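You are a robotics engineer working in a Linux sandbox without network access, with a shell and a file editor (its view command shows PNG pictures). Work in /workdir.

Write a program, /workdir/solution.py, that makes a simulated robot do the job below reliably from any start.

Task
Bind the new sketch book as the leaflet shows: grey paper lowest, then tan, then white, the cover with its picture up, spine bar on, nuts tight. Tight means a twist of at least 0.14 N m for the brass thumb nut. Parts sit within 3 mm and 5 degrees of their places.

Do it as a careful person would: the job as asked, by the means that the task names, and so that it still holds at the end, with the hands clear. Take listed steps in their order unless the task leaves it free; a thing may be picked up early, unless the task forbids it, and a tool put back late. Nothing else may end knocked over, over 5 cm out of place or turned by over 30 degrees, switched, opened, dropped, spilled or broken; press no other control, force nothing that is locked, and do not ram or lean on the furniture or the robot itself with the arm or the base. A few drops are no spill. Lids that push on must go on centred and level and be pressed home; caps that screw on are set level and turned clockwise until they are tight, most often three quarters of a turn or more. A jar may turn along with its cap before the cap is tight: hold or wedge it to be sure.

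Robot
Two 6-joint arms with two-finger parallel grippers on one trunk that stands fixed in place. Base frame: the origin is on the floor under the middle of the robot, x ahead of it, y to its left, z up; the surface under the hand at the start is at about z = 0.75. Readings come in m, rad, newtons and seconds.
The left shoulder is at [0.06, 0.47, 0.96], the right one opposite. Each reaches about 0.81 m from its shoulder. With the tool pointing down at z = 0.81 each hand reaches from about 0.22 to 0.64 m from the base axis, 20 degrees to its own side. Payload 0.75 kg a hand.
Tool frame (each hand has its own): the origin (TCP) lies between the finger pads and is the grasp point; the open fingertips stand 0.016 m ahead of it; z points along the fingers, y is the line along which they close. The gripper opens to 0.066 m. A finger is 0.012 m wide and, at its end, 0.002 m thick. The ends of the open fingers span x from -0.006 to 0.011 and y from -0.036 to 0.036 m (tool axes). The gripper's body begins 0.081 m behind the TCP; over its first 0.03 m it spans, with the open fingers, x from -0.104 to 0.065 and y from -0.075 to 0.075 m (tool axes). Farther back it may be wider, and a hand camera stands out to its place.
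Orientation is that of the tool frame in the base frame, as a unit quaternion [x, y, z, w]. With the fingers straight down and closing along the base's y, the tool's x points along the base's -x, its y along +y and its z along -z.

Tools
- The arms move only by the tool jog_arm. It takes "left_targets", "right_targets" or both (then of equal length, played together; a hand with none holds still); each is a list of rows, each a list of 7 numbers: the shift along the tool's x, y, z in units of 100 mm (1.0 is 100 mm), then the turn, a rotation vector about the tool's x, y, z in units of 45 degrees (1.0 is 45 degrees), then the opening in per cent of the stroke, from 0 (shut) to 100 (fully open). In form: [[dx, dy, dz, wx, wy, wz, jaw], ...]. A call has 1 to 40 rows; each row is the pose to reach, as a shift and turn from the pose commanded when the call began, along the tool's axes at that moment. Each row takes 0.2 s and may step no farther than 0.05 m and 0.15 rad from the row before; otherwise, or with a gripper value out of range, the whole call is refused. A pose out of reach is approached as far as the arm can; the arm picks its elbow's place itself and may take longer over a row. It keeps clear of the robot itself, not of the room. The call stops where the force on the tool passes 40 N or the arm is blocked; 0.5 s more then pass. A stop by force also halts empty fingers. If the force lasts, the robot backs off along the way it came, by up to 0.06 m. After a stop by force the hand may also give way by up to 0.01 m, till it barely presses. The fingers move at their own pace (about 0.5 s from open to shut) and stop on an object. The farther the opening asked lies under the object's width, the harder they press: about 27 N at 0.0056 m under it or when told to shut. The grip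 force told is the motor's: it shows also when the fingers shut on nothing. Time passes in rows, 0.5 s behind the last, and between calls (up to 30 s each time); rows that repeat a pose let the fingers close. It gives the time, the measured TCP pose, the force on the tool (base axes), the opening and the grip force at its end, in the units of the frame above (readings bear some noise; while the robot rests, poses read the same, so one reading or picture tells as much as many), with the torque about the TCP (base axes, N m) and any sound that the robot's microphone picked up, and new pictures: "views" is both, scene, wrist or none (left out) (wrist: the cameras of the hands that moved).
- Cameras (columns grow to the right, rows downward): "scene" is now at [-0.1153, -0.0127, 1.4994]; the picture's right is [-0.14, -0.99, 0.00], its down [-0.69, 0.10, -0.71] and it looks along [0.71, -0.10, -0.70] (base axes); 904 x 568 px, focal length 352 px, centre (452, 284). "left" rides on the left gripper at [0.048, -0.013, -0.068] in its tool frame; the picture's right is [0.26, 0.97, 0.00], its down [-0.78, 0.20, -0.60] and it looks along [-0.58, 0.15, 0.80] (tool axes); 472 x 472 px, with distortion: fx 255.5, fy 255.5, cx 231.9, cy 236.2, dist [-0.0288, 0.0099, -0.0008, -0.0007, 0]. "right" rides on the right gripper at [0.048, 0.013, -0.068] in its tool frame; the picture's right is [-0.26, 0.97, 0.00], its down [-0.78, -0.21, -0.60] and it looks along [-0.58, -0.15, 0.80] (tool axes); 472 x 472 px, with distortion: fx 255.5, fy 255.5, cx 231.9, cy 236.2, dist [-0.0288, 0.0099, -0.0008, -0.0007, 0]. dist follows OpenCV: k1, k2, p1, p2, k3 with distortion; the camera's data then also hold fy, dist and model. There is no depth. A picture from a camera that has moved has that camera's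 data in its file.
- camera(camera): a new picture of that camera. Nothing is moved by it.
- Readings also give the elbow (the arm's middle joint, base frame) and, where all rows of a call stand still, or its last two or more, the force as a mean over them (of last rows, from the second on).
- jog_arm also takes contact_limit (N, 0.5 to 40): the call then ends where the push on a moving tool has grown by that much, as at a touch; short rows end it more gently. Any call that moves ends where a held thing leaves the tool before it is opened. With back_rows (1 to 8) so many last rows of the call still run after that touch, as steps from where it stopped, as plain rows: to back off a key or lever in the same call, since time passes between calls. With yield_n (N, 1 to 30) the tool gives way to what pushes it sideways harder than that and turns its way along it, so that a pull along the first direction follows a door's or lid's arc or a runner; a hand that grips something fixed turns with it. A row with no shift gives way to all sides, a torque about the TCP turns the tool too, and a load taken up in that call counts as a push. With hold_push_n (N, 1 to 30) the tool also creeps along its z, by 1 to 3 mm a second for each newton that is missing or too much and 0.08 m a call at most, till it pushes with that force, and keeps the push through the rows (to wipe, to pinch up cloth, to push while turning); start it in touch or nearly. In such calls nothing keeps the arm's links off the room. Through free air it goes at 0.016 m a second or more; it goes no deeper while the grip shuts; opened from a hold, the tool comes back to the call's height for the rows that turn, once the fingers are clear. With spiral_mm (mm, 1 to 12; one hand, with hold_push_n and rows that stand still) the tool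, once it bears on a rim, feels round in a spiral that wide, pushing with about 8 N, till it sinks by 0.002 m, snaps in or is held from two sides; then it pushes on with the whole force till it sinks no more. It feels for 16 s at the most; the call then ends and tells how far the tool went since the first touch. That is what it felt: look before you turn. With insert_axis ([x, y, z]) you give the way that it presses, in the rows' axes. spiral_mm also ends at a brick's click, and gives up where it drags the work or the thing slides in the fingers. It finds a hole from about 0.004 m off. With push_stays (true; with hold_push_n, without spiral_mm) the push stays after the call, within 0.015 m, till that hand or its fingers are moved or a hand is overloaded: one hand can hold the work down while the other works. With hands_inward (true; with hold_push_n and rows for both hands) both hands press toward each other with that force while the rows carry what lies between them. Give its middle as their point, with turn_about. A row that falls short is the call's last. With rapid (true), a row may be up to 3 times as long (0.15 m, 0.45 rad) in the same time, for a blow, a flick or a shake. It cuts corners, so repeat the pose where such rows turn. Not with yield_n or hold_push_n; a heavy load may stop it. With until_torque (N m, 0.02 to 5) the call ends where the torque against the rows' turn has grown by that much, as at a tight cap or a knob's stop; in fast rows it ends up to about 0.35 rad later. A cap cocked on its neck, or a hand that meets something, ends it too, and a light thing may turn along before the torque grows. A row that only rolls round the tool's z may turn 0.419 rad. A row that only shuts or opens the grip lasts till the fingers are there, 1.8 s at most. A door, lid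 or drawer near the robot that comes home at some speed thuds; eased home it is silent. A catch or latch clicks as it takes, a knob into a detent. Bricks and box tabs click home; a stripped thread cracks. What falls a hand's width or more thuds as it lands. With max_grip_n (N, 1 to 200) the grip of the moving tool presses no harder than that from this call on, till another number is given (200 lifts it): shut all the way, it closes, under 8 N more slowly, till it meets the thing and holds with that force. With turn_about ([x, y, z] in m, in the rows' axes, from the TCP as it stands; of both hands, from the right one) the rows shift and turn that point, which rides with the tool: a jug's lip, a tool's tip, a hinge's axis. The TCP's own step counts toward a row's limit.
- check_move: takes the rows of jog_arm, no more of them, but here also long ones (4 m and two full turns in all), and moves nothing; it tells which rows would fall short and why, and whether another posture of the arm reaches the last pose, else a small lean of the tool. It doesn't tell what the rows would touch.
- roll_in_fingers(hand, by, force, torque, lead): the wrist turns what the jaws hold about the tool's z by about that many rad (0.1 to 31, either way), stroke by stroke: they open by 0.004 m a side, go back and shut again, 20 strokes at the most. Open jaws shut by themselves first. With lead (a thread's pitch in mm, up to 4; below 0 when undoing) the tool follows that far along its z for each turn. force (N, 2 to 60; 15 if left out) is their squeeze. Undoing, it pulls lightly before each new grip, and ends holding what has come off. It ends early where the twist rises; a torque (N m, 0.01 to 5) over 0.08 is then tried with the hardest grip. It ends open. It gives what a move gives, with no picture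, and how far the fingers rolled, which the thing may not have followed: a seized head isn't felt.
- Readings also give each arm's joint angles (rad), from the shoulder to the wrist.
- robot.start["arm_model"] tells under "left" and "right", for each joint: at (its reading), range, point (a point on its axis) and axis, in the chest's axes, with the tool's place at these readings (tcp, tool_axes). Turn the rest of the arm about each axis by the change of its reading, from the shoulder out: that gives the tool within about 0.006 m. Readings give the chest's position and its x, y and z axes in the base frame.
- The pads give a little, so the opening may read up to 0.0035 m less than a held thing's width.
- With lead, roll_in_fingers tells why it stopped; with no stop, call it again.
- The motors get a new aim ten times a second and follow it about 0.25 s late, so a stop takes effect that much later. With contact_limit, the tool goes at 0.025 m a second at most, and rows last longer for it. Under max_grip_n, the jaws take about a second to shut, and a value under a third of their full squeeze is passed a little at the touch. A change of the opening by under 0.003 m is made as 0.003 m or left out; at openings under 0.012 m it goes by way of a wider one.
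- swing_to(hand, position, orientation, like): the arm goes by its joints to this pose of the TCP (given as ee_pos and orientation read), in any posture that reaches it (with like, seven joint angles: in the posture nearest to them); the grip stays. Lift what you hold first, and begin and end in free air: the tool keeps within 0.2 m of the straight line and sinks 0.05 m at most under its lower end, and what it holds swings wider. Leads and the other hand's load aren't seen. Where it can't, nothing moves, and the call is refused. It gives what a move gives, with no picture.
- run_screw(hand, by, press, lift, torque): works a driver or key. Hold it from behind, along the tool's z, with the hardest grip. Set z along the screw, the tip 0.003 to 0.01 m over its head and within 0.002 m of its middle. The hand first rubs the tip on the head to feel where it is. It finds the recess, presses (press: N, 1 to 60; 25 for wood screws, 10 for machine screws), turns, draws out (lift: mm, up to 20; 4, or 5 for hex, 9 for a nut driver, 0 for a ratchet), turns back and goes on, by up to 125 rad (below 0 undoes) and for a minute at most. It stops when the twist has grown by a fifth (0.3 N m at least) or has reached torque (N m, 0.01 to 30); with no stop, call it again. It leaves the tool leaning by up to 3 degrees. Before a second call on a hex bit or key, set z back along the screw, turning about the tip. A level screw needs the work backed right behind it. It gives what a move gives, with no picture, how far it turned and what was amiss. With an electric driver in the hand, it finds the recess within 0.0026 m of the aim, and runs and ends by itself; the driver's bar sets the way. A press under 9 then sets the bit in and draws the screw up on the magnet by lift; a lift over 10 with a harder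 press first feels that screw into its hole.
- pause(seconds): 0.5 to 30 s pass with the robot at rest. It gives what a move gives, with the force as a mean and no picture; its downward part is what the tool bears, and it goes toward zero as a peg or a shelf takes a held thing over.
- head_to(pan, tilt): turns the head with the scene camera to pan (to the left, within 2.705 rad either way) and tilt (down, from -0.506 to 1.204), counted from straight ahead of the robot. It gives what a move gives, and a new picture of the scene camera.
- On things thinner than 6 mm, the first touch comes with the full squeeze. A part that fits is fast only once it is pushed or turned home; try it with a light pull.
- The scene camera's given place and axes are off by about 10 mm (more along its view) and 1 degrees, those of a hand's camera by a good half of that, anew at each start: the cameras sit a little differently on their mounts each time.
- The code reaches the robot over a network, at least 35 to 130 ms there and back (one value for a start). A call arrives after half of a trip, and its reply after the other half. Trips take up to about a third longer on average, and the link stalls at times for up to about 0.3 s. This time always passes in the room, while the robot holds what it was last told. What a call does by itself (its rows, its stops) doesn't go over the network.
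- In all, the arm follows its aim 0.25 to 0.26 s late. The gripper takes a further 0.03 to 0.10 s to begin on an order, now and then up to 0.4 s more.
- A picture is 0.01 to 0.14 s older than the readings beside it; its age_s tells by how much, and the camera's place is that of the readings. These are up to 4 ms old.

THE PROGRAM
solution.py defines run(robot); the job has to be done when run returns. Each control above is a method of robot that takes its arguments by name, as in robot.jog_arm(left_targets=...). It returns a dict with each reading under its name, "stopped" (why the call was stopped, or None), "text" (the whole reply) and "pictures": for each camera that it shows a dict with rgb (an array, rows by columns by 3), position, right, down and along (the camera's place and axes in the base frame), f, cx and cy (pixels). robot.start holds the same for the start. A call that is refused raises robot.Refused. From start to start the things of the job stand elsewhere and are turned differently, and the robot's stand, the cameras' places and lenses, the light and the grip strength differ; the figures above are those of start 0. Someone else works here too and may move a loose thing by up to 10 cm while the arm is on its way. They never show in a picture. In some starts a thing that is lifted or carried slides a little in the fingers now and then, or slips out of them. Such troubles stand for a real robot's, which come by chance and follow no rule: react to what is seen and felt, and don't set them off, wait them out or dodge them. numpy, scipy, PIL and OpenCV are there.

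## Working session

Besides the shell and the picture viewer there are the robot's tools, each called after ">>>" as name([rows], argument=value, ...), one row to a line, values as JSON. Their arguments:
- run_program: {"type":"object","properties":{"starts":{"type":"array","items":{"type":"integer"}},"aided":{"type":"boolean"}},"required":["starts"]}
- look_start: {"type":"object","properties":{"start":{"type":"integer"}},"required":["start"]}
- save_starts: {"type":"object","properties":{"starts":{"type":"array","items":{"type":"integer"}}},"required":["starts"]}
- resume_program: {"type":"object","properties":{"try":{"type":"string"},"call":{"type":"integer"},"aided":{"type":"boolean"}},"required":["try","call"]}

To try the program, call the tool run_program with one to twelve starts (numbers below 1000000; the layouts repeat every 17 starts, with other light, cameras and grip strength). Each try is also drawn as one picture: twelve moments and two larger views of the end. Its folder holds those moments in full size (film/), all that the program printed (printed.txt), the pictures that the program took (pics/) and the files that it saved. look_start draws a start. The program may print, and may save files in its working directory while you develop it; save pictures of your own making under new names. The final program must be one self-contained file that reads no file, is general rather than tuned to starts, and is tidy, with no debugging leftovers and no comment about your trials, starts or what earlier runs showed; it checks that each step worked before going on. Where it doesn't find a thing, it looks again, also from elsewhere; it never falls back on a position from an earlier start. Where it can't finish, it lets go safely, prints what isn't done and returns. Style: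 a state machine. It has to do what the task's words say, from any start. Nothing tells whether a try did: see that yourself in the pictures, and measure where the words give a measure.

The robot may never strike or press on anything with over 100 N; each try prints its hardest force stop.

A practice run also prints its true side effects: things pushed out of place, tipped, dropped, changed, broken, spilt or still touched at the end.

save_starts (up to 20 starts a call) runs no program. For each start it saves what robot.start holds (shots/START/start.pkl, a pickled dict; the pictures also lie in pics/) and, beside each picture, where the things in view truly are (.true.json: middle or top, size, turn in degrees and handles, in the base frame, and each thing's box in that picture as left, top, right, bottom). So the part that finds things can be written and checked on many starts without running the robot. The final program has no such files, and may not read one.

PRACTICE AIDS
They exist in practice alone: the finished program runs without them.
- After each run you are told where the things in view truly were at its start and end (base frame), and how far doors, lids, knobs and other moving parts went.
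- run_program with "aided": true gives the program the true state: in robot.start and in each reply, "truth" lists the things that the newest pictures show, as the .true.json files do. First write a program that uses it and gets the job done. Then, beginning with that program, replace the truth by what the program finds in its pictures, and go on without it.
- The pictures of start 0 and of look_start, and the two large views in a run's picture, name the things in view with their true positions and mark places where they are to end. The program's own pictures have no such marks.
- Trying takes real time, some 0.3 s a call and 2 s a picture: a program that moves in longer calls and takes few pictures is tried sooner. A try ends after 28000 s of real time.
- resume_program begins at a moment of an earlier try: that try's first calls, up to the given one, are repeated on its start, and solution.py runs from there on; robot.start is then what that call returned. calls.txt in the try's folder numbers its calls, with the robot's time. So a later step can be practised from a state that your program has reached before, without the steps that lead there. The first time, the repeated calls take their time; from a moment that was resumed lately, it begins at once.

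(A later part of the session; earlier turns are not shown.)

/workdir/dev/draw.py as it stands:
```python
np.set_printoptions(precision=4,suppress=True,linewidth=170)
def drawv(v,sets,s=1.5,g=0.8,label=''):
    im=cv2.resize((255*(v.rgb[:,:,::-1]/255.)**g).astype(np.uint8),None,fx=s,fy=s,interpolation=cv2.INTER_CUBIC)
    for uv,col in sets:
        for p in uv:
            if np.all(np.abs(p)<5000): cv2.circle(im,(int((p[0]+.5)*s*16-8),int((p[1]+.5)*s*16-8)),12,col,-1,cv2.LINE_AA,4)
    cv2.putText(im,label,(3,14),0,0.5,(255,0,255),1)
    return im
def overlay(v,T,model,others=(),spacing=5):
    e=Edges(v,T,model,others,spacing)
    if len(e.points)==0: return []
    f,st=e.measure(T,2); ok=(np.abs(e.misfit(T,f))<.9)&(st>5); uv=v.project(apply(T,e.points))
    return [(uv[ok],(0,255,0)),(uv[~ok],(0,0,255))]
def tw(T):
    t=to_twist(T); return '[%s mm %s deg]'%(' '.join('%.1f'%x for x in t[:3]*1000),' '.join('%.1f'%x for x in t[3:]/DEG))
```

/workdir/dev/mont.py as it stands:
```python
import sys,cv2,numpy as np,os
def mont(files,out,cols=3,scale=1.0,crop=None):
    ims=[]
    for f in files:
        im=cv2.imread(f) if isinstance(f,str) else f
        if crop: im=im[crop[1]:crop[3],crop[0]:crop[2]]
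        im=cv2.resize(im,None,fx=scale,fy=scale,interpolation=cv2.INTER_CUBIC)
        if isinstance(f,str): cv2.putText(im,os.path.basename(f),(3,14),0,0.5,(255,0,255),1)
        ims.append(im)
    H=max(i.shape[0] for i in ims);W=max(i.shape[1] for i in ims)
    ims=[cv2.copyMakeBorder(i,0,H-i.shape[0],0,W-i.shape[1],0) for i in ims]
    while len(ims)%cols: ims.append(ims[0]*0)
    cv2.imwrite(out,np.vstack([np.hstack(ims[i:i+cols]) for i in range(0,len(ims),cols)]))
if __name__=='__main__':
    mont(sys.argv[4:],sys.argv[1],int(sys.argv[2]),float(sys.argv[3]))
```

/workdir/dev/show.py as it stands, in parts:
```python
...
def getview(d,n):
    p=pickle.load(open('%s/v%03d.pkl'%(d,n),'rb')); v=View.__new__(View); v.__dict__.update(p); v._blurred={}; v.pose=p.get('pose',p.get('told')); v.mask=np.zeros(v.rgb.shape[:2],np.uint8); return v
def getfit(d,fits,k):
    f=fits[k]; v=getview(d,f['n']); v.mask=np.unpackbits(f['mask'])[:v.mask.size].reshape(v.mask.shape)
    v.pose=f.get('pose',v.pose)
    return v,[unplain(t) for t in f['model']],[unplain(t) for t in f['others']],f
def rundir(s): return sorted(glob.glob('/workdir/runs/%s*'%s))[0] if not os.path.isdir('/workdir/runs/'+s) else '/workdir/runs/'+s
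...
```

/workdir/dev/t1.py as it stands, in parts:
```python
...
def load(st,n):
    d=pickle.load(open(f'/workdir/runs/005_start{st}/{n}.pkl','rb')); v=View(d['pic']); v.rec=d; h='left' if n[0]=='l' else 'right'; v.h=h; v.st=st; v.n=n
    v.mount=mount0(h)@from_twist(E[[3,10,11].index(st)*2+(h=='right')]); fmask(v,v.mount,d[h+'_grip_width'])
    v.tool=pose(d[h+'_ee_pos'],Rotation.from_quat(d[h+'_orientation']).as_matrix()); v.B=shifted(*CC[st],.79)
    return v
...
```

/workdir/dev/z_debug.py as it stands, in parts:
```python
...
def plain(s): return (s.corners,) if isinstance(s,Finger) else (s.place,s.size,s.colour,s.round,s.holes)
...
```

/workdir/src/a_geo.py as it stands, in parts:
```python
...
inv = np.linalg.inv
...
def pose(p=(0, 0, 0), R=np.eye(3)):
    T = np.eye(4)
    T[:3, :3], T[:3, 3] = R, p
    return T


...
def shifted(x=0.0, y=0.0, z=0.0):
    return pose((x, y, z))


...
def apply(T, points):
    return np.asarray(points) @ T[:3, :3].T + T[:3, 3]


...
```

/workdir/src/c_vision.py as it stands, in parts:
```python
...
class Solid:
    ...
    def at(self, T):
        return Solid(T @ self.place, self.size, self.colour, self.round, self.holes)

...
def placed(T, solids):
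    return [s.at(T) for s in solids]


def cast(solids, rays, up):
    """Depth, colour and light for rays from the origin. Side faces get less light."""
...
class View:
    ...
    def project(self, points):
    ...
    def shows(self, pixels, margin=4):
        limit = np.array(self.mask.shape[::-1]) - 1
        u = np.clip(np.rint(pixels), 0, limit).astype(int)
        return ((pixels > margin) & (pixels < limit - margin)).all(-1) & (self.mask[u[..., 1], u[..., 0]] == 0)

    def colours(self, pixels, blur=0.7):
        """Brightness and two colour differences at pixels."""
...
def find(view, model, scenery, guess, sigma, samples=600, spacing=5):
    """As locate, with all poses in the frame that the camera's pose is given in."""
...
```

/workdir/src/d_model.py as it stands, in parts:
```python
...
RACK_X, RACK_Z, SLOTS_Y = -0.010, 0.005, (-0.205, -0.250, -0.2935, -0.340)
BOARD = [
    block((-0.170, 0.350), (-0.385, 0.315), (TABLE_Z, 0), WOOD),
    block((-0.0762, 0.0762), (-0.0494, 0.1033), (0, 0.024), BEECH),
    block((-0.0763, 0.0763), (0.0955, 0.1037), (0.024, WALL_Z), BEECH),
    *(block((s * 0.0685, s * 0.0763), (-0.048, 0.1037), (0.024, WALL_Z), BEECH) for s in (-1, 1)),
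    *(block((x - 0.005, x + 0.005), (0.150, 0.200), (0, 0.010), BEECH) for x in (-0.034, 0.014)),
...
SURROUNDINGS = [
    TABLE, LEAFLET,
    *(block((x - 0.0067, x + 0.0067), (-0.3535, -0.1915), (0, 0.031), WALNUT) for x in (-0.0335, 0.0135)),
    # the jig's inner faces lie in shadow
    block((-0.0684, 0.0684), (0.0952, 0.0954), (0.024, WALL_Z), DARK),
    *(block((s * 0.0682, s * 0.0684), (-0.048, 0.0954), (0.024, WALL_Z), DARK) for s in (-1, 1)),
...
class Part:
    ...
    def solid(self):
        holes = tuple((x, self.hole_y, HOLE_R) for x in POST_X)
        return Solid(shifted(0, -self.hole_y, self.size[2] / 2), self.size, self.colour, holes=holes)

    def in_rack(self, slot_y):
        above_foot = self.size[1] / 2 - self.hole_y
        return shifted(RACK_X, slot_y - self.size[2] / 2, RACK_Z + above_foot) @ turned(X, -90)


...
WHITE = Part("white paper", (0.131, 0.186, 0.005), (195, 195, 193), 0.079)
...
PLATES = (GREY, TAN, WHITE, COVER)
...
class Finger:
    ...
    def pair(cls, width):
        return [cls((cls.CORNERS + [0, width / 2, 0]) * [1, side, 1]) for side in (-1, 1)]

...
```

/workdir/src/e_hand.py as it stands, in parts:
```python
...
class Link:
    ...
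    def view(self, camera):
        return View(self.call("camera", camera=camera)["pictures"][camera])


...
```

>>> resume_program(try="026_start2", call=203, aided=true)

```text
start 2: the program ran to its end; ended at 398 s after 88 calls; force stops 0; side effects: none; picture: runs/027_start2/film.png
truly, at the start (base frame, m): back cover with posts middle [0.525, 0.005, 0.804], turned -90.0 degrees; grey paper block middle [0.515, -0.245, 0.86], turned 165.0 degrees; tan paper block middle [0.515, -0.335, 0.86], turned 140.0 degrees; white paper block middle [0.515, -0.2, 0.86], turned 149.0 degrees; front cover with daisies middle [0.515, -0.288, 0.863], turned 90.0 degrees; spine bar middle [0.515, 0.18, 0.776], turned -90.0 degrees; brass thumb nut middle [0.56, 0.352, 0.756], turned 87.0 degrees; brass thumb nut middle [0.664, 0.227, 0.769], turned 48.0 degrees; brass thumb nut middle [0.408, 0.152, 0.769], turned 110.0 degrees; binding drawing board middle [0.615, -0.03, 0.773], turned -90.0 degrees; daisy card set middle [0.64, -0.707, 0.759], turned -93.0 degrees
truly, at the end (base frame, m): back cover with posts middle [0.525, 0.005, 0.804], turned -91.0 degrees; grey paper block middle [0.524, 0.006, 0.792], turned -91.0 degrees; tan paper block middle [0.523, 0.007, 0.797], turned -91.0 degrees; white paper block middle [0.524, 0.007, 0.802], turned -91.0 degrees; front cover with daisies middle [0.525, 0.005, 0.806], turned -91.0 degrees; spine bar middle [0.526, 0.086, 0.811], turned -90.0 degrees; brass thumb nut middle [0.56, 0.352, 0.756], turned 87.0 degrees; brass thumb nut middle [0.664, 0.227, 0.769], turned 48.0 degrees; brass thumb nut middle [0.573, 0.085, 0.821], turned 125.0 degrees; binding drawing board middle [0.615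, -0.03, 0.773], turned -90.0 degrees; leaflet middle [0.772, -0.03, 0.895], turned -90.0 degrees; daisy card set middle [0.64, -0.707, 0.759], turned -93.0 degrees; red paint tin middle [0.74, -0.707, 0.76], turned -87.0 degrees
```

```bash
cd /workdir; grep -v '^    fit' runs/027_start2/log.txt | grep -v -e TEXT -e placed | cut -c1-200
```

```text
[203 273s] == turn_nut
[205 276s]      truth back[0.524, 0.006, 0.804] y-90.0 t0 bras[0.571, 0.087, 0.824] y-83.0 t0
[205 276s] book [1.5 2.1 0.0 | 0.0 0.0 -0.2] 0.83
[205 276s] nut on post [46.4 81.5 63.7] 0.78
[207 278s]    low tip [-0.7 -2.3 59.6] lean 16.4 j6 -2.69 w 30.3 0.1 F [3.6, -2.7, 2.0] T [0.1, 0.2, 0.03]
[209 281s]    shut tip [-0.6 -1.9 59.2] lean 16.2 j6 -2.69 w 19.4 9.7 F [-8.9, 6.6, 2.1] T [-0.25, -0.08, 0.04]
[210 286s]    rolled tip [-1.1 -2.4 54.6] lean 16.0 j6 2.71 w 19.4 12.6 F [2.4, -1.9, 2.9] T [-0.07, -0.05, 0.07]
[212 288s] == turn_nut
[214 292s]      truth back[0.524, 0.006, 0.804] y-90.0 t0 bras[0.571, 0.087, 0.823] y-34.0 t0
[214 292s] book [1.5 2.2 0.0 | 0.0 0.0 -0.2] 0.47
[214 292s] nut on post [46.5 81.4 63.4] 0.65
[215 293s]    low tip [-1.1 -1.4 60.8] lean 16.3 j6 -2.68 w 30.3 0.1 F [-11.2, 8.4, 0.7] T [0.16, 0.13, 0.0]
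[217 295s]    shut tip [-1.1 -1.8 60.2] lean 16.3 j6 -2.68 w 19.7 12.5 F [-6.2, 4.3, 3.6] T [0.09, 0.26, -0.01]
[218 300s]    rolled tip [-0.1 -3.  58. ] lean 16.3 j6 2.72 w 19.4 11.6 F [-12.8, 9.3, 0.9] T [-0.1, -0.11, 0.02]
[220 303s] == turn_nut
[222 306s]      truth back[0.525, 0.006, 0.804] y-90.0 t0 bras[0.573, 0.086, 0.823] y6.0 t0
[222 306s] book [1.5 1.2 0.0 | 0.0 0.0 -0.2] 0.73
[222 306s] nut on post [47.8 80.6 62.7] 0.7
[223 307s]    low tip [-0.7 -1.  60. ] lean 16.0 j6 -2.70 w 30.3 0.0 F [-10.8, 8.5, 0.7] T [0.15, 0.12, 0.0]
[225 309s]    shut tip [ 0.2 -2.2 58.1] lean 16.1 j6 -2.69 w 19.4 12.8 F [2.2, -2.2, 5.6] T [0.1, 0.28, 0.0]
[226 312s]    STOPPED jog_arm stopped in row 6 (left hand): the torque grew by the amount asked; the commanded pose is now the measured one
[226 312s]    rolled tip [ 0.1 -2.1 56.7] lean 15.8 j6 -1.36 w 20.1 15.0 F [-7.2, 5.3, -0.3] T [-0.06, -0.08, -0.02]
[228 314s] == tighten_nut
[230 315s]      truth back[0.525, 0.006, 0.804] y-90.0 t0 bras[0.572, 0.087, 0.823] y-68.0 t0
[230 315s] book [1.5 1.8 0.0 | 0.0 0.0 -0.2] 0.63
[230 315s] nut on post [46.7 81.9 61.9] 0.66
[233 318s]    low tip [ 1.  -0.5 60.1] lean 15.8 j6 -0.48 w 29.9 0.0 F [-5.2, 4.0, 1.1] T [-0.1, -0.16, 0.01]
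[235 321s]    shut tip [-0.3 -1.7 58.8] lean 15.7 j6 -0.47 w 19.4 32.9 F [-2.8, 0.9, 2.0] T [-0.07, -0.04, 0.06]
[236 326s]    tightened tip [-0.3 -2.2 58.2] lean 15.7 j6 0.42 w 19.0 31.9 F [7.0, -6.1, 7.5] T [0.05, 0.37, 0.04]
[238 329s] == turn_nut
[240 331s]      truth back[0.525, 0.006, 0.804] y-90.0 t0 bras[0.572, 0.087, 0.822] y-128.0 t0
[240 331s] book [1.5 1.6 0.0 | 0.0 0.0 -0.2] 0.81
[240 331s] nut on post [47.1 81.  62.4] 0.7
[242 333s]    low tip [ 0.4 -0.4 59.1] lean 16.2 j6 -2.70 w 29.9 0.1 F [4.1, -3.8, 2.6] T [0.09, 0.15, 0.05]
[244 335s]    shut tip [-0.7 -1.2 59.9] lean 16.2 j6 -2.70 w 19.4 12.5 F [-11.5, 7.0, -3.3] T [-0.13, -0.14, -0.01]
[245 343s]    rolled tip [-0.8 -0.9 59.7] lean 15.9 j6 2.69 w 19.0 12.1 F [-9.5, 5.7, -2.0] T [-0.11, -0.17, 0.01]
[247 346s] == turn_nut
[249 350s]      truth back[0.525, 0.006, 0.804] y-90.0 t0 bras[0.572, 0.087, 0.822] y-82.0 t0
[249 350s] book [1.5 1.7 0.0 | 0.0 0.0 -0.2] 0.74
[249 350s] nut on post [47.1 81.3 62.3] 0.71
[252 353s]    low tip [-2.1 -0.7 60.3] lean 15.8 j6 -2.69 w 30.3 0.0 F [-11.9, 9.2, 0.5] T [-0.15, -0.1, 0.02]
[254 355s]    shut tip [-1.8 -1.2 61. ] lean 15.9 j6 -2.69 w 19.0 9.4 F [3.9, -1.6, 1.8] T [0.09, 0.25, 0.01]
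[255 358s]    STOPPED jog_arm stopped in row 6 (left hand): the held thing left the tool; the commanded pose is now the measured one
[255 358s]    rolled tip [-1.  -0.6 63.1] lean 15.9 j6 -1.04 w 17.7 4.4 F [-3.4, 2.4, 1.5] T [-0.16, -0.1, -0.04]
[257 360s] == tighten_nut
[259 361s]      truth back[0.525, 0.005, 0.804] y-90.0 t0 bras[0.573, 0.086, 0.822] y-173.0 t0
[259 361s] book [1.5 0.9 0.0 | 0.0 0.0 -0.2] 0.77
[259 361s] nut on post [47.  81.  61.1] 0.63
[263 365s]    low tip [ 4.7 -1.9 69.2] lean 16.8 j6 -0.45 w 29.6 0.0 F [-13.1, 8.5, -0.9] T [-0.1, -0.18, 0.01]
[265 367s]    shut tip [ 4.1 -2.  69.7] lean 16.5 j6 -0.45 w 12.6 0.1 F [-10.1, 7.4, -1.0] T [-0.13, -0.15, 0.08]
[265 367s]    tightened tip [ 4.1 -2.  69.7] lean 16.5 j6 -0.45 w 12.6 0.1 F [-10.1, 7.4, -1.0] T [-0.13, -0.15, 0.08]
[267 370s] == turn_nut
[270 373s]      truth back[0.525, 0.004, 0.804] y-91.0 t0 bras[0.573, 0.085, 0.822] y-173.0 t0
[270 373s] book [1.5 -0.3 0.0 | 0.0 0.0 -0.2] 0.56
[270 373s] nut on post [47.9 78.9 61.2] 0.67
[274 377s]    low tip [-0.9  0.9 57.8] lean 15.8 j6 -2.68 w 29.6 0.0 F [-10.4, 6.8, 0.8] T [-0.05, 0.0, 0.01]
[276 379s]    shut tip [-1.1  1.1 57.1] lean 15.8 j6 -2.67 w 19.4 12.1 F [-9.2, 5.8, -3.3] T [-0.1, -0.11, 0.05]
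[277 381s]    STOPPED jog_arm stopped in row 4 (left hand): the torque grew by the amount asked; the commanded pose is now the measured one
[277 381s]    rolled tip [ 0.2  0.8 60. ] lean 16.0 j6 -1.89 w 20.1 14.3 F [-6.0, 5.6, -2.8] T [-0.1, -0.14, -0.01]
[279 383s] == tighten_nut
[281 384s]      truth back[0.525, 0.005, 0.804] y-90.0 t0 bras[0.572, 0.086, 0.821] y142.0 t0
[281 384s] book [1.5 0.1 0.0 | 0.0 0.0 -0.2] 0.45
[281 384s] nut on post [46.4 80.3 62.6] 0.6
[285 389s]    low tip [ 0.8 -1.4 63.9] lean 16.0 j6 -0.47 w 29.9 0.1 F [-12.2, 10.3, 0.3] T [-0.03, -0.17, 0.0]
[287 391s]    shut tip [ 0.3 -2.2 62.1] lean 16.0 j6 -0.47 w 19.0 33.0 F [-6.8, 4.3, -1.2] T [-0.14, -0.15, -0.06]
[288 395s]    STOPPED jog_arm stopped in row 12 (left hand): the torque grew by the amount asked; the commanded pose is now the measured one
[288 395s]    tightened tip [ 1.5 -2.5 64.9] lean 16.4 j6 0.03 w 18.7 33.2 F [-4.6, 3.1, -0.4] T [-0.09, -0.08, -0.1]
[291 397s]      truth back[0.525, 0.005, 0.804] y-91.0 t0 bras[0.573, 0.085, 0.821] y125.0 t0
[291 397s] book [1.5 -0.1 0.0 | 0.0 0.0 -0.2] 0.66
[291 397s] nut on post [46.7 80.4 60.7] 0.69
```

```bash
cd /workdir; python - <<'EOF'
import pickle,numpy as np
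np.set_printoptions(precision=0,suppress=True,linewidth=200)
m=pickle.load(open('runs/027_start2/moves.pkl','rb'))
for x in m:
    if 300<x['t']<322 or 352<x['t']<392: print('%.0f'%x['t'],x['n'],'lead0',((x['c0']-x['q0'])*1000)[:5],'dcmd',((x['c']-x['c0'])*1000)[:5],'dq',((x['q']-x['q0'])*1000)[:5],'lead',((x['c']-x['q'])*1000)[:5])
EOF
python - <<'EOF'
import json,glob
f=sorted(glob.glob('/workdir/shots/2/pics/*true.json')+glob.glob('/workdir/shots/2/*true.json'))[-1]
d=json.load(open(f)); d=d if isinstance(d,list) else list(d.values())[0]
print([x for x in d if 'nut' in str(x)][:1])
EOF
```

```text
302 2 lead0 [  2. -14.   1.   5.  -3.] dcmd [0. 0. 0. 0. 0.] dq [ 0.  0. -1.  0.  2.] lead [  2. -14.   2.   5.  -5.]
303 1 lead0 [  2. -14.   2.   5.  -5.] dcmd [  0. -71.  25.   0.  16.] dq [  0. -26.  22.   4.   5.] lead [  2. -59.   4.   1.   6.]
307 2 lead0 [  2. -54.   5.   1.  -4.] dcmd [  0.  77. -43.   0.  -6.] dq [  0.  28. -21.  -2.  -8.] lead [  2.  -5. -17.   3.  -1.]
309 2 lead0 [  2.  -5. -17.   3.  -1.] dcmd [0. 0. 0. 0. 0.] dq [  0.   9. -18.  -2.  12.] lead [  2. -14.   1.   5. -13.]
309 1 lead0 [  2. -14.   1.   5. -13.] dcmd [ 0. 12.  0.  0.  0.] dq [  0.   0.   7.   0. -12.] lead [ 2. -2. -6.  5. -1.]
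313 2 lead0 [ 2. -9.  4.  5. -9.] dcmd [0. 0. 0. 0. 0.] dq [ 0. -2. -2.  2. -1.] lead [ 2. -7.  6.  3. -8.]
314 1 lead0 [ 2. -7.  6.  3. -8.] dcmd [  0. -78.  19.   0.  20.] dq [  0. -42.  12.   0.  21.] lead [  2. -43.  13.   3. -10.]
317 3 lead0 [  2. -38.   8.   3. -13.] dcmd [  2.  78. -39.   2. -10.] dq [  0.  26. -12.   2. -26.] lead [  4.  14. -19.   3.   3.]
318 2 lead0 [  4.  14. -19.   3.   3.] dcmd [ 0.  8. -3.  0.  8.] dq [  2.  10. -14.   0.  16.] lead [ 2. 12. -8.  3. -5.]
318 1 lead0 [ 2. 12. -8.  3. -5.] dcmd [ 0.  3. 24.  0. -8.] dq [ 0.  7. 11.  0. -6.] lead [ 2.  8.  5.  3. -7.]
320 2 lead0 [ 2.  8.  5.  3. -7.] dcmd [0. 0. 0. 0. 0.] dq [-2.  2.  0. -4.  0.] lead [ 4.  6.  5.  7. -7.]
321 1 lead0 [ 4.  6.  5.  7. -7.] dcmd [ 0. -8.  0.  0.  0.] dq [0. 0. 0. 2. 0.] lead [ 4. -2.  5.  5. -7.]
352 2 lead0 [ 2. 19. -9.  0. -3.] dcmd [-7.  1.  3.  0.  6.] dq [-2.  6.  0. -7.  1.] lead [-3. 14. -6.  7.  2.]
353 1 lead0 [-3. 14. -6.  7.  2.] dcmd [0. 0. 1. 4. 0.] dq [ 0.  7. -1.  1.  7.] lead [-3.  7. -4. 10. -5.]
354 2 lead0 [-3.  7. -4. 10. -5.] dcmd [0. 0. 0. 0. 0.] dq [-1.  0. -2.  2.  0.] lead [-2.  7. -2.  8. -5.]
355 1 lead0 [-2.  7. -2.  8. -5.] dcmd [ 0. -9.  0.  0.  0.] dq [0. 0. 0. 0. 0.] lead [-2. -2. -2.  8. -5.]
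359 2 lead0 [ -2.  -2.   5.   3. -12.] dcmd [0. 0. 0. 0. 0.] dq [-2.  0.  0.  0.  0.] lead [  0.  -2.   5.   3. -12.]
360 1 lead0 [  0.  -2.   5.   3. -12.] dcmd [  0. -55.   2.   0.  19.] dq [  2.  -7. -21.   0.  32.] lead [ -2. -50.  28.   3. -25.]
363 3 lead0 [ -3. -30.  11.   4. -18.] dcmd [  0.  80. -40.   0.  -7.] dq [  0.  32. -19.   1. -14.] lead [ -3.  18. -11.   3. -11.]
364 1 lead0 [ -3.  18. -11.   3. -11.] dcmd [ 0.  4. -4. -3. -0.] dq [ 0.  2. -2.  0. -4.] lead [ -3.  20. -12.  -0.  -7.]
364 1 lead0 [ -3.  20. -12.  -0.  -7.] dcmd [ 0.  0. -3. -0.  6.] dq [-1.  1.  0.  0.  0.] lead [ -2.  19. -15.  -1.  -1.]
365 1 lead0 [ -2.  19. -15.  -1.  -1.] dcmd [ 6.  0. -3. -0.  0.] dq [  3.   4. -15.  -1.   6.] lead [ 1. 15. -3. -0. -6.]
366 2 lead0 [ 1. 15. -3. -0. -6.] dcmd [0. 0. 0. 0. 0.] dq [  0.   5. -11.  -2.  12.] lead [  1.  10.   8.   2. -18.]
367 1 lead0 [  1.  10.   8.   2. -18.] dcmd [  0. -12.   0.   0.   0.] dq [ 0.  0. -2.  0.  2.] lead [  1.  -2.  10.   2. -20.]
369 2 lead0 [  1.  -2.  10.   2. -20.] dcmd [0. 0. 0. 0. 0.] dq [ 0.  0. -3.  0.  1.] lead [  1.  -2.  13.   2. -21.]
370 1 lead0 [  1.  -2.  13.   2. -21.] dcmd [  0.  12. -23.   0.   0.] dq [ 2.  2. -5. -2. -5.] lead [ -1.   8.  -5.   4. -16.]
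371 4 lead0 [ -1.   8.  -5.   4. -16.] dcmd [ -9. -68.  46.   5.  36.] dq [ -9. -25.  22.   7.  40.] lead [ -1. -35.  19.   1. -20.]
375 3 lead0 [ -1. -28.  11.   5. -15.] dcmd [  5.  60.  24.   0. -58.] dq [  2.  15.  31.   0. -63.] lead [  2.  17.   4.   5. -10.]
376 1 lead0 [  2.  17.   4.   5. -10.] dcmd [  0.   1. -19.   0.   0.] dq [  0.   9. -21.   0.   5.] lead [  2.   9.   7.   5. -15.]
376 1 lead0 [  2.   9.   7.   5. -15.] dcmd [ 0.  0. 17.  0.  0.] dq [  2.   0.  26.   0. -10.] lead [ 0.  9. -2.  5. -5.]
377 1 lead0 [ 0.  9. -2.  5. -5.] dcmd [  0.   2. -10.   0.   0.] dq [ 0.  0. -3.  0.  1.] lead [  0.  11. -10.   5.  -6.]
378 2 lead0 [  0.  11. -10.   5.  -6.] dcmd [0. 0. 0. 0. 0.] dq [  0.   0.   3.   0. -10.] lead [  0.  11. -13.   5.   4.]
379 1 lead0 [  0.  11. -13.   5.   4.] dcmd [  0. -13.   0.   0.   0.] dq [ 0.  0. -1.  0.  9.] lead [  0.  -2. -12.   5.  -5.]
382 2 lead0 [  0.  -2.  -3.   2. -10.] dcmd [0. 0. 0. 0. 0.] dq [ 0.  0.  0. -3. -4.] lead [ 0. -2. -3.  5. -6.]
383 1 lead0 [ 0. -2. -3.  5. -6.] dcmd [  0. -63.  24.   0.   9.] dq [  0. -30.   2.   0.  27.] lead [  0. -35.  19.   5. -23.]
386 3 lead0 [  0. -32.   7.   2. -17.] dcmd [  0.  84. -52.  -5.   2.] dq [  0.  38. -42.  -3.  -1.] lead [  0.  14.  -4.   0. -15.]
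387 1 lead0 [  0.  14.  -4.   0. -15.] dcmd [ 0.  2.  0.  0. -0.] dq [ 0.  2.  0.  0. -6.] lead [ 0. 14. -4.  0. -9.]
388 1 lead0 [ 0. 14. -4.  0. -9.] dcmd [0. 0. 0. 0. 7.] dq [0. 0. 5. 0. 0.] lead [ 0. 14. -9.  0. -2.]
389 1 lead0 [ 0. 14. -9.  0. -2.] dcmd [0. 0. 0. 0. 1.] dq [ 0.  2. -5. -2. 11.] lead [  0.  12.  -3.   2. -12.]
390 2 lead0 [  0.  12.  -3.   2. -12.] dcmd [0. 0. 0. 0. 0.] dq [ 0.  0.  2.  2. -4.] lead [ 0. 12. -5.  0. -8.]
391 1 lead0 [ 0. 12. -5.  0. -8.] dcmd [  0. -14.   0.   0.   0.] dq [-2.  2.  0.  0.  0.] lead [ 2. -4. -5.  0. -8.]Traceback (most recent call last):
  File "<stdin>", line 4, in <module>
TypeError: 'float' object is not iterable
```

```bash
cd /workdir; grep -h ' width 0.00' runs/01[2-6]*/log.txt | awk '{print $5}' | sort -n | uniq -c | tr '\n' ' '; echo; cat dev/lib.py | head -40; cat > dev/n13.py <<'EOF'
exec(open('/workdir/dev/show.py').read().split("if __name__")[0])
ims=[]
for d in sorted(glob.glob('/workdir/runs/01[2-6]*')):
    fits=pickle.load(open(d+'/fits.pkl','rb'))
    k=[i for i,f in enumerate(fits) if f['n']==5]
    if not k or len(fits[k[0]]['model'])<7: continue
    v,m,o,f=getfit(d,fits,k[0]); v.pose=f['pose']@inv(f['place'])
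    slots=[WHITE.in_rack(y) for y in SLOTS_Y]
    grid=np.stack(np.meshgrid(np.linspace(-0.045,0.045,10),np.linspace(-0.03,-0.008,4),[0.005]),-1).reshape(-1,3)
    im=v.rgb.copy(); out=[]
    for T in slots:
        seen=apply(inv(v.pose)@T,grid); px=v.project(seen)
        depth=cast(placed(inv(v.pose),[WHITE.solid.at(U) for U in slots]),seen,Z)[0]
        ok=v.shows(px)&(depth>0.995)
        out.append((int(ok.sum()),np.median(v.colours(px[ok]),0).round().tolist() if ok.any() else None))
        for p in px[ok]: cv2.circle(im,tuple(p.astype(int)),1,(255,0,0))
    print(d[-12:],out); ims.append(im)
mont(ims[:6],'/workdir/v/a.png',3)
EOF
python dev/n13.py
```

```text
      1 32.6       2 32.7       1 33.3       2 33.4       1 33.5 
import sys,pickle,json,time,glob,os
sys.path.insert(0,'/workdir/dev')
from mont import mont
for f_ in sorted(glob.glob('/workdir/src/[a-y]_*.py')): exec(compile(open(f_).read(),f_,'exec'))
exec(open('/workdir/dev/draw.py').read())
s/013_start2 [(40, [137.0, 12.0, 19.0]), (28, [45.0, 3.0, 4.0]), (12, [24.0, 8.0, 8.0]), (0, None)]
s/013_start3 [(40, [131.0, -2.0, 2.0]), (16, [32.0, 1.0, 2.0]), (0, None), (0, None)]
s/013_start6 [(40, [77.0, 8.0, 13.0]), (28, [20.0, 3.0, 4.0]), (8, [6.0, 4.0, 4.0]), (0, None)]
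s/016_start0 [(40, [104.0, 3.0, 6.0]), (24, [30.0, -1.0, -1.0]), (1, [9.0, 4.0, 5.0]), (0, None)]
/016_start14 [(40, [110.0, 4.0, 6.0]), (20, [24.0, 3.0, 4.0]), (0, None), (0, None)]
s/016_start2 [(40, [136.0, 11.0, 19.0]), (28, [45.0, 3.0, 4.0]), (12, [23.0, 8.0, 8.0]), (0, None)]
s/016_start4 [(40, [89.0, 3.0, 6.0]), (20, [28.0, -0.0, 0.0]), (1, [11.0, 7.0, 5.0]), (0, None)]
s/016_start6 [(40, [76.0, 8.0, 13.0]), (28, [20.0, 3.0, 4.0]), (8, [6.0, 4.0, 4.0]), (0, None)]
s/016_start9 [(40, [98.0, -2.0, 4.0]), (20, [28.0, -3.0, -1.0]), (0, None), (0, None)]
```

View /workdir/v/a.png

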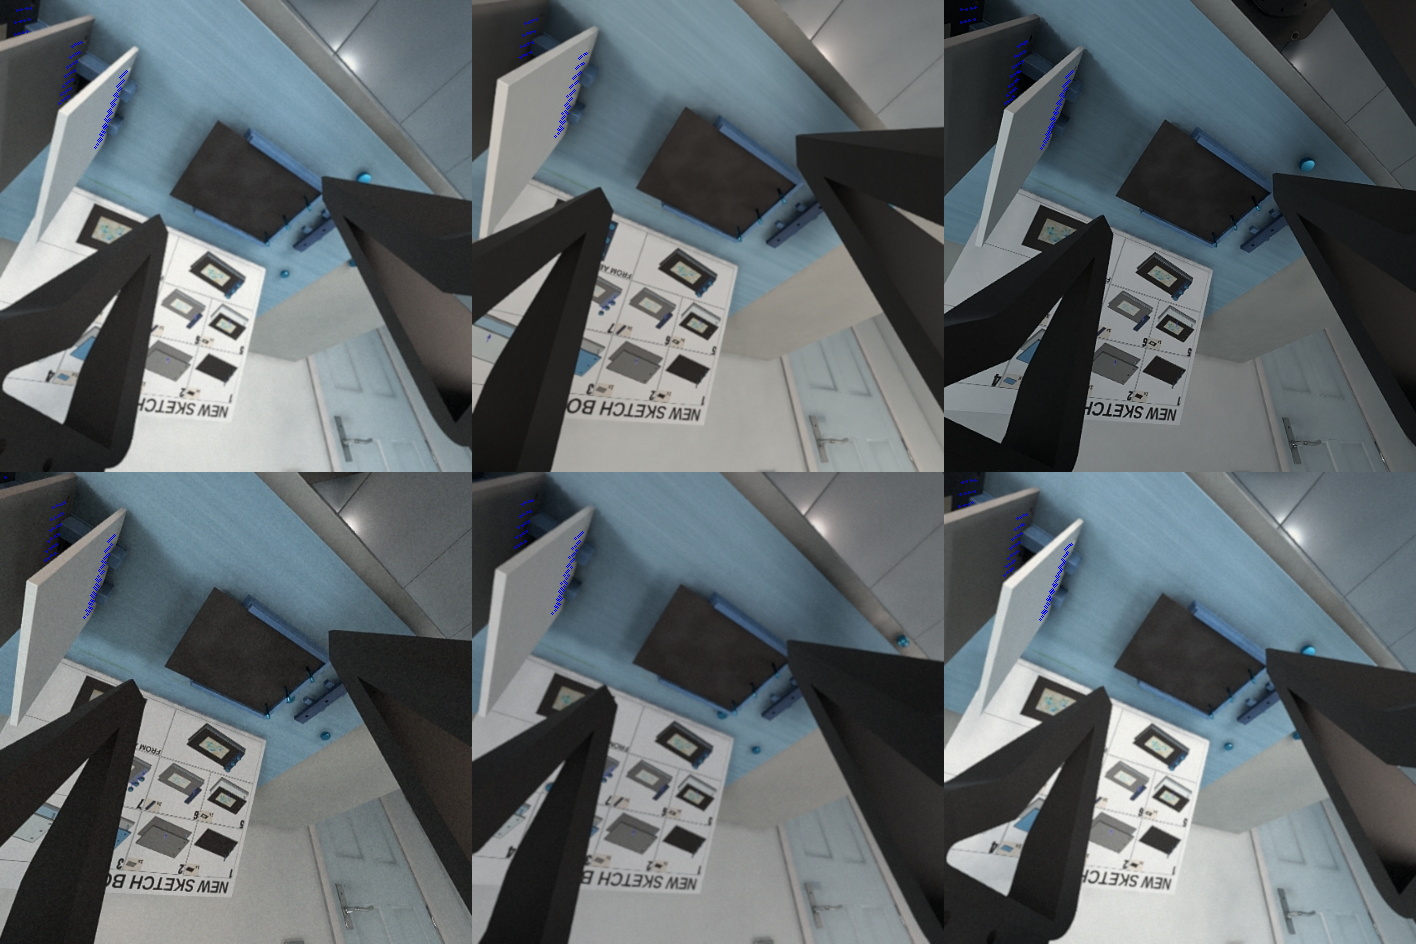

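```bash
cd /workdir; python - <<'EOF'
exec(open('/workdir/dev/show.py').read().split("if __name__")[0])
ims=[]
for n in (4,6):
  for d in ('013_start2','013_start3','016_start6'):
    ims.append(getview(rundir(d),n).rgb[...,::-1].copy())
mont(ims,'/workdir/v/a.png',3)
EOF
```

```text
(no output)
```

View /workdir/v/a.png

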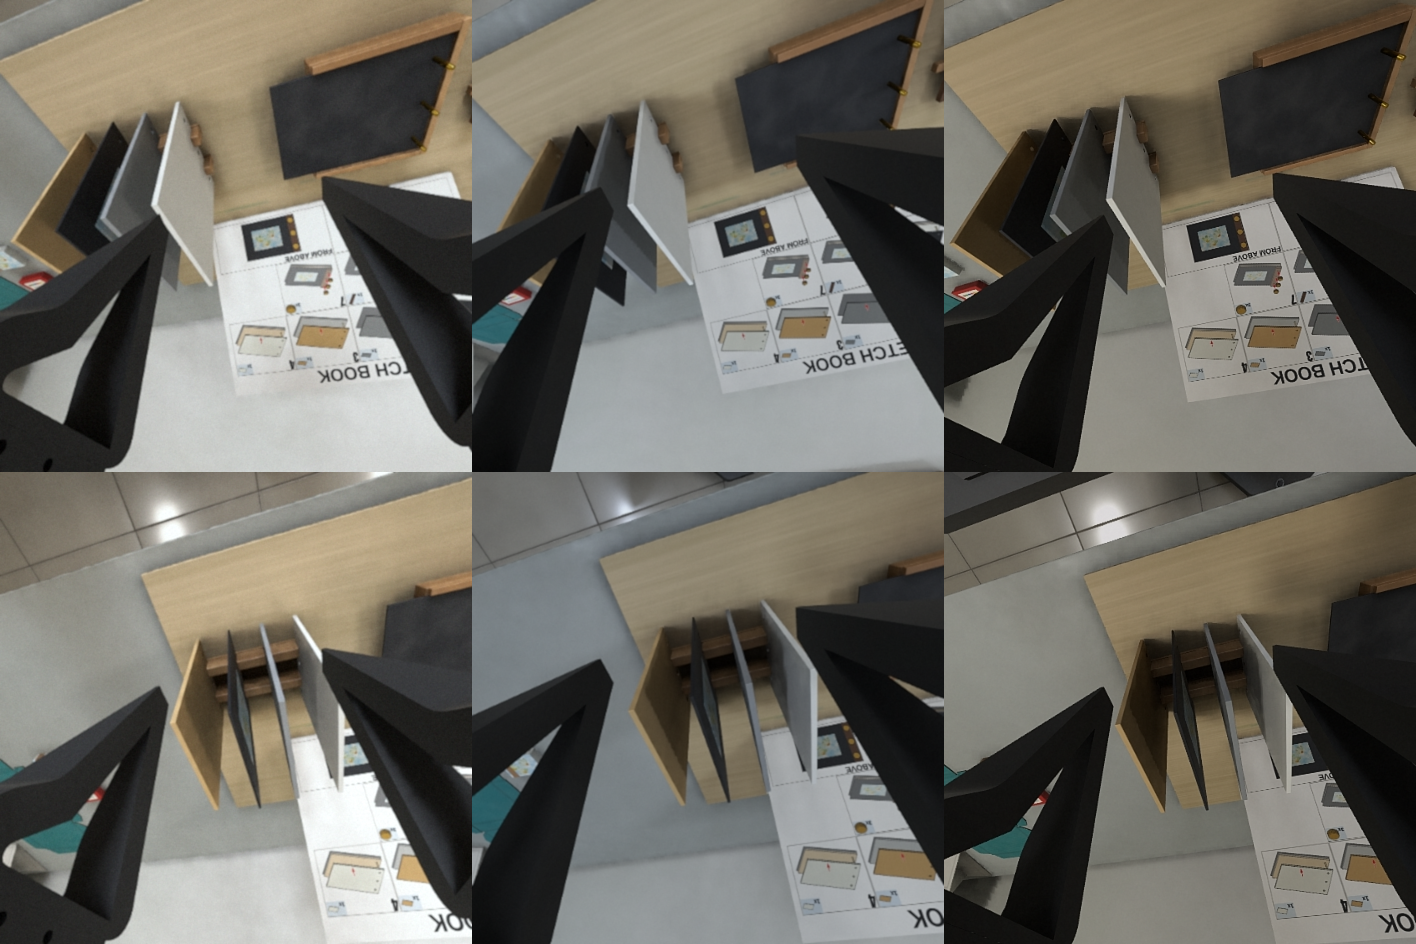

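```bash
cd /workdir; cat >> src/f_search.py <<'EOF'
def read_rack(view, scenery):
    """Which plate stands in which slot, by the colours of their near edges: name -> pose. None if that isn't plain."""
    colours = []
    for y in SLOTS_Y:
        fit, part = max(((find(view, [part.solid], scenery, part.in_rack(y), RACK_PLAY, 300), part) for part in PLATES),
                        key=lambda pair: pair[0].merit)
        edge = np.linspace([-part.size[0] / 2, -0.16, part.size[2] / 2], [-part.size[0] / 2, -0.04, part.size[2] / 2], 30)
        pixels = view.project(apply(inv(view.pose) @ fit.place, edge))
        if fit.share < 0.3 or view.shows(pixels).sum() < 5:
            return None
        colours.append(np.median(view.colours(pixels)[view.shows(pixels)], 0))
        say('slot', part.name, round(fit.share, 2), colours[-1].round(), view.shows(pixels).sum())
    brightness, _, yellow = np.array(colours).T
    tan = np.argmax(yellow / (brightness + 30))
    cover, grey, white = (slot for slot in np.argsort(brightness) if slot != tan)
    if brightness[white] < 1.15 * brightness[grey] or brightness[grey] < 1.3 * brightness[cover]:
        return None
    return {part.name: part.in_rack(SLOTS_Y[slot]) for part, slot in zip(PLATES, (grey, tan, white, cover))}


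def shows_picture(view, cover):
    """Whether the cover at a pose has its light picture on the side that is seen."""
    grid = np.stack(np.meshgrid(np.linspace(-0.025, 0.025, 7), np.linspace(-0.004, 0.004, 3), [0.003]), -1).reshape(-1, 3)
    picture, margin = (np.median(view.colours(view.project(apply(inv(view.pose) @ cover @ shifted(y=y), grid)))[:, 0])
                       for y in (-0.06, -0.025))
    say('picture', picture, margin)
    return picture > 1.5 * margin


EOF
sed -i 's/^RACK_X, RACK_Z, SLOTS_Y = .*/&\nRACK_PLAY = spread([0.002, 0.002, 0.003], [1, 0.7, 0.7])/' src/d_model.py
cat > dev/n13.py <<'EOF'
exec(open('/workdir/dev/show.py').read().split("if __name__")[0])
def say(*a): print('   ',*a,end='')
for d in sorted(glob.glob('/workdir/runs/01[0-6]*')):
    fits=pickle.load(open(d+'/fits.pkl','rb'))
    k=[i for i,f in enumerate(fits) if f['n']==6]
    if not k or len(fits[k[0]]['model'])<7 or 'pose' not in fits[k[0]]: continue
    v,m,o,f=getfit(d,fits,k[0]); v.pose=f['pose']@inv(f['place'])
    t=time.time(); r=read_rack(v,BOARD+SURROUNDINGS)
    print('\n',d[-12:],r and [k[0] for k in sorted(r,key=lambda k:-r[k][1,3])],'%.1fs'%(time.time()-t))
EOF
python dev/n13.py
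```

```text
    slot grey paper 0.66 [153. -13. -11.] 19    slot grey paper 0.88 [ 97. -13. -14.] 30    slot front cover 0.7 [36.  1.  1.] 30    slot tan paper 0.74 [107.  30.  41.] 30
 s/011_start0 ['w', 'g', 'f', 't'] 1.2s
    slot white paper 0.59 [150.  -6.  -0.] 19    slot white paper 0.77 [94. -7. -6.] 30    slot front cover 0.69 [30.  3.  2.] 30    slot tan paper 0.71 [109.  34.  45.] 30
 s/011_start3 ['w', 'g', 'f', 't'] 1.2s
    slot white paper 0.62 [249.  -9.  -1.] 15    slot white paper 0.88 [173. -13. -13.] 30    slot front cover 0.85 [56.  8.  6.] 30    slot tan paper 0.75 [186.  51.  68.] 30
 s/013_start2 ['w', 'g', 'f', 't'] 1.1s
    slot white paper 0.57 [152.  -6.  -1.] 21    slot white paper 0.89 [94. -7. -7.] 30    slot front cover 0.67 [31.  3.  3.] 30    slot tan paper 0.73 [110.  35.  46.] 30
 s/013_start3 ['w', 'g', 'f', 't'] 1.1s
    slot white paper 0.6 [135.  -0.   3.] 20    slot grey paper 0.82 [82. -3. -3.] 30    slot front cover 0.69 [22.  4.  4.] 30    slot tan paper 0.74 [77. 34. 40.] 30
 s/013_start6 ['w', 'g', 'f', 't'] 1.1s
    slot white paper 0.68 [155. -13. -11.] 19    slot white paper 0.88 [ 97. -13. -15.] 30    slot front cover 0.68 [35.  2.  1.] 30    slot tan paper 0.76 [107.  30.  40.] 30
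 s/016_start0 ['w', 'g', 'f', 't'] 1.1s
    slot grey paper 0.57 [140.   2.   5.] 13    slot white paper 0.88 [88. -3. -4.] 30    slot front cover 0.62 [29.  6.  4.] 30    slot tan paper 0.7 [103.  39.  46.] 30
 /016_start14 ['w', 'g', 'f', 't'] 1.1s
    slot grey paper 0.57 [250.  -9.  -1.] 15    slot white paper 0.87 [175. -13. -13.] 30    slot front cover 0.83 [57.  8.  6.] 30    slot tan paper 0.74 [186.  50.  67.] 30
 s/016_start2 ['w', 'g', 'f', 't'] 1.1s
    slot grey paper 0.58 [171. -10.  -8.] 17    slot white paper 0.94 [109. -12. -13.] 30    slot front cover 0.75 [32.  2.  1.] 30    slot tan paper 0.75 [124.  35.  46.] 30
 s/016_start4 ['w', 'g', 'f', 't'] 1.0s
    slot white paper 0.63 [136.  -0.   3.] 20    slot grey paper 0.82 [82. -3. -3.] 30    slot front cover 0.67 [22.  4.  4.] 30    slot tan paper 0.75 [78. 34. 40.] 30
 s/016_start6 ['w', 'g', 'f', 't'] 1.0s
    slot grey paper 0.48 [136. -15.  -8.] 9    slot white paper 0.93 [ 87. -15. -14.] 30    slot front cover 0.66 [26.  0.  1.] 30    slot tan paper 0.71 [97. 24. 36.] 30
 s/016_start9 ['w', 'g', 'f', 't'] 1.1s
```

```bash
cd /workdir; grep -h -A2 'posts \[' runs/01[1-8]*/log.txt | grep seated | cut -c1-70 | awk 'NR<=30'; grep -h -B1 'seated' runs/01[3]*/log.txt | grep 'fit' | awk '{print $8}' | tr '\n' ' '; echo; for d in runs/013_start{2,3,6}; do grep -v '^    fit' $d/log.txt | grep -e holes -e '==' -e 'in hand' | awk '{ if ($3=="holes") n++; else { if (n) printf "(%d) ", n; n=0; if ($3=="==") printf "%s%s ", substr($4,1,2), $2; else printf "<%s>", $0 } }' | sed 's/\[[0-9]* [0-9]*s\] in hand//g' | cut -c1-700; echo; done
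```

```text
[44 61s] seated [-0.5 -0.4 0.5 | 0.0 -0.1 -0.7]
[70 93s] seated [-1.0 -0.8 0.7 | 0.1 0.0 -0.7]
[94 123s] seated [-1.0 -0.3 0.8 | 0.1 0.1 -0.6]
[121 155s] seated [-1.0 -0.7 0.4 | 0.1 -0.1 -0.7]
[147 184s] seated [-1.2 -0.3 4.3 | 0.7 2.5 -0.0] 0.7918213261007718
0.93 0.93 0.95 0.96 0.99 0.99 0.96 0.95 
su0s] ta26s] ca43s] < [1.1 -2.1 -0.5 | -0.0 -0.0 -0.4] [ -44.4 -138.8    3.3]>th50s] (4) re54s] ta61s] ca73s] < [1.7 -1.5 0.6 | 0.2 0.1 -0.3] [ -46.7 -136.3    2.7]>th82s] (5) re87s] ta93s] ca105s] < [1.4 -1.6 -1.3 | -0.2 0.0 -0.3] [ -44.6 -138.8    3.4]>th112s] (4) re116s] ta123s] ca136s] < [-6.2 2.9 -5.9 | -1.3 -0.4 3.0] [ -48.9 -143.8    4.3]>th144s] (5) re149s] 

su0s] ta28s] ca45s] 

su0s] 
```

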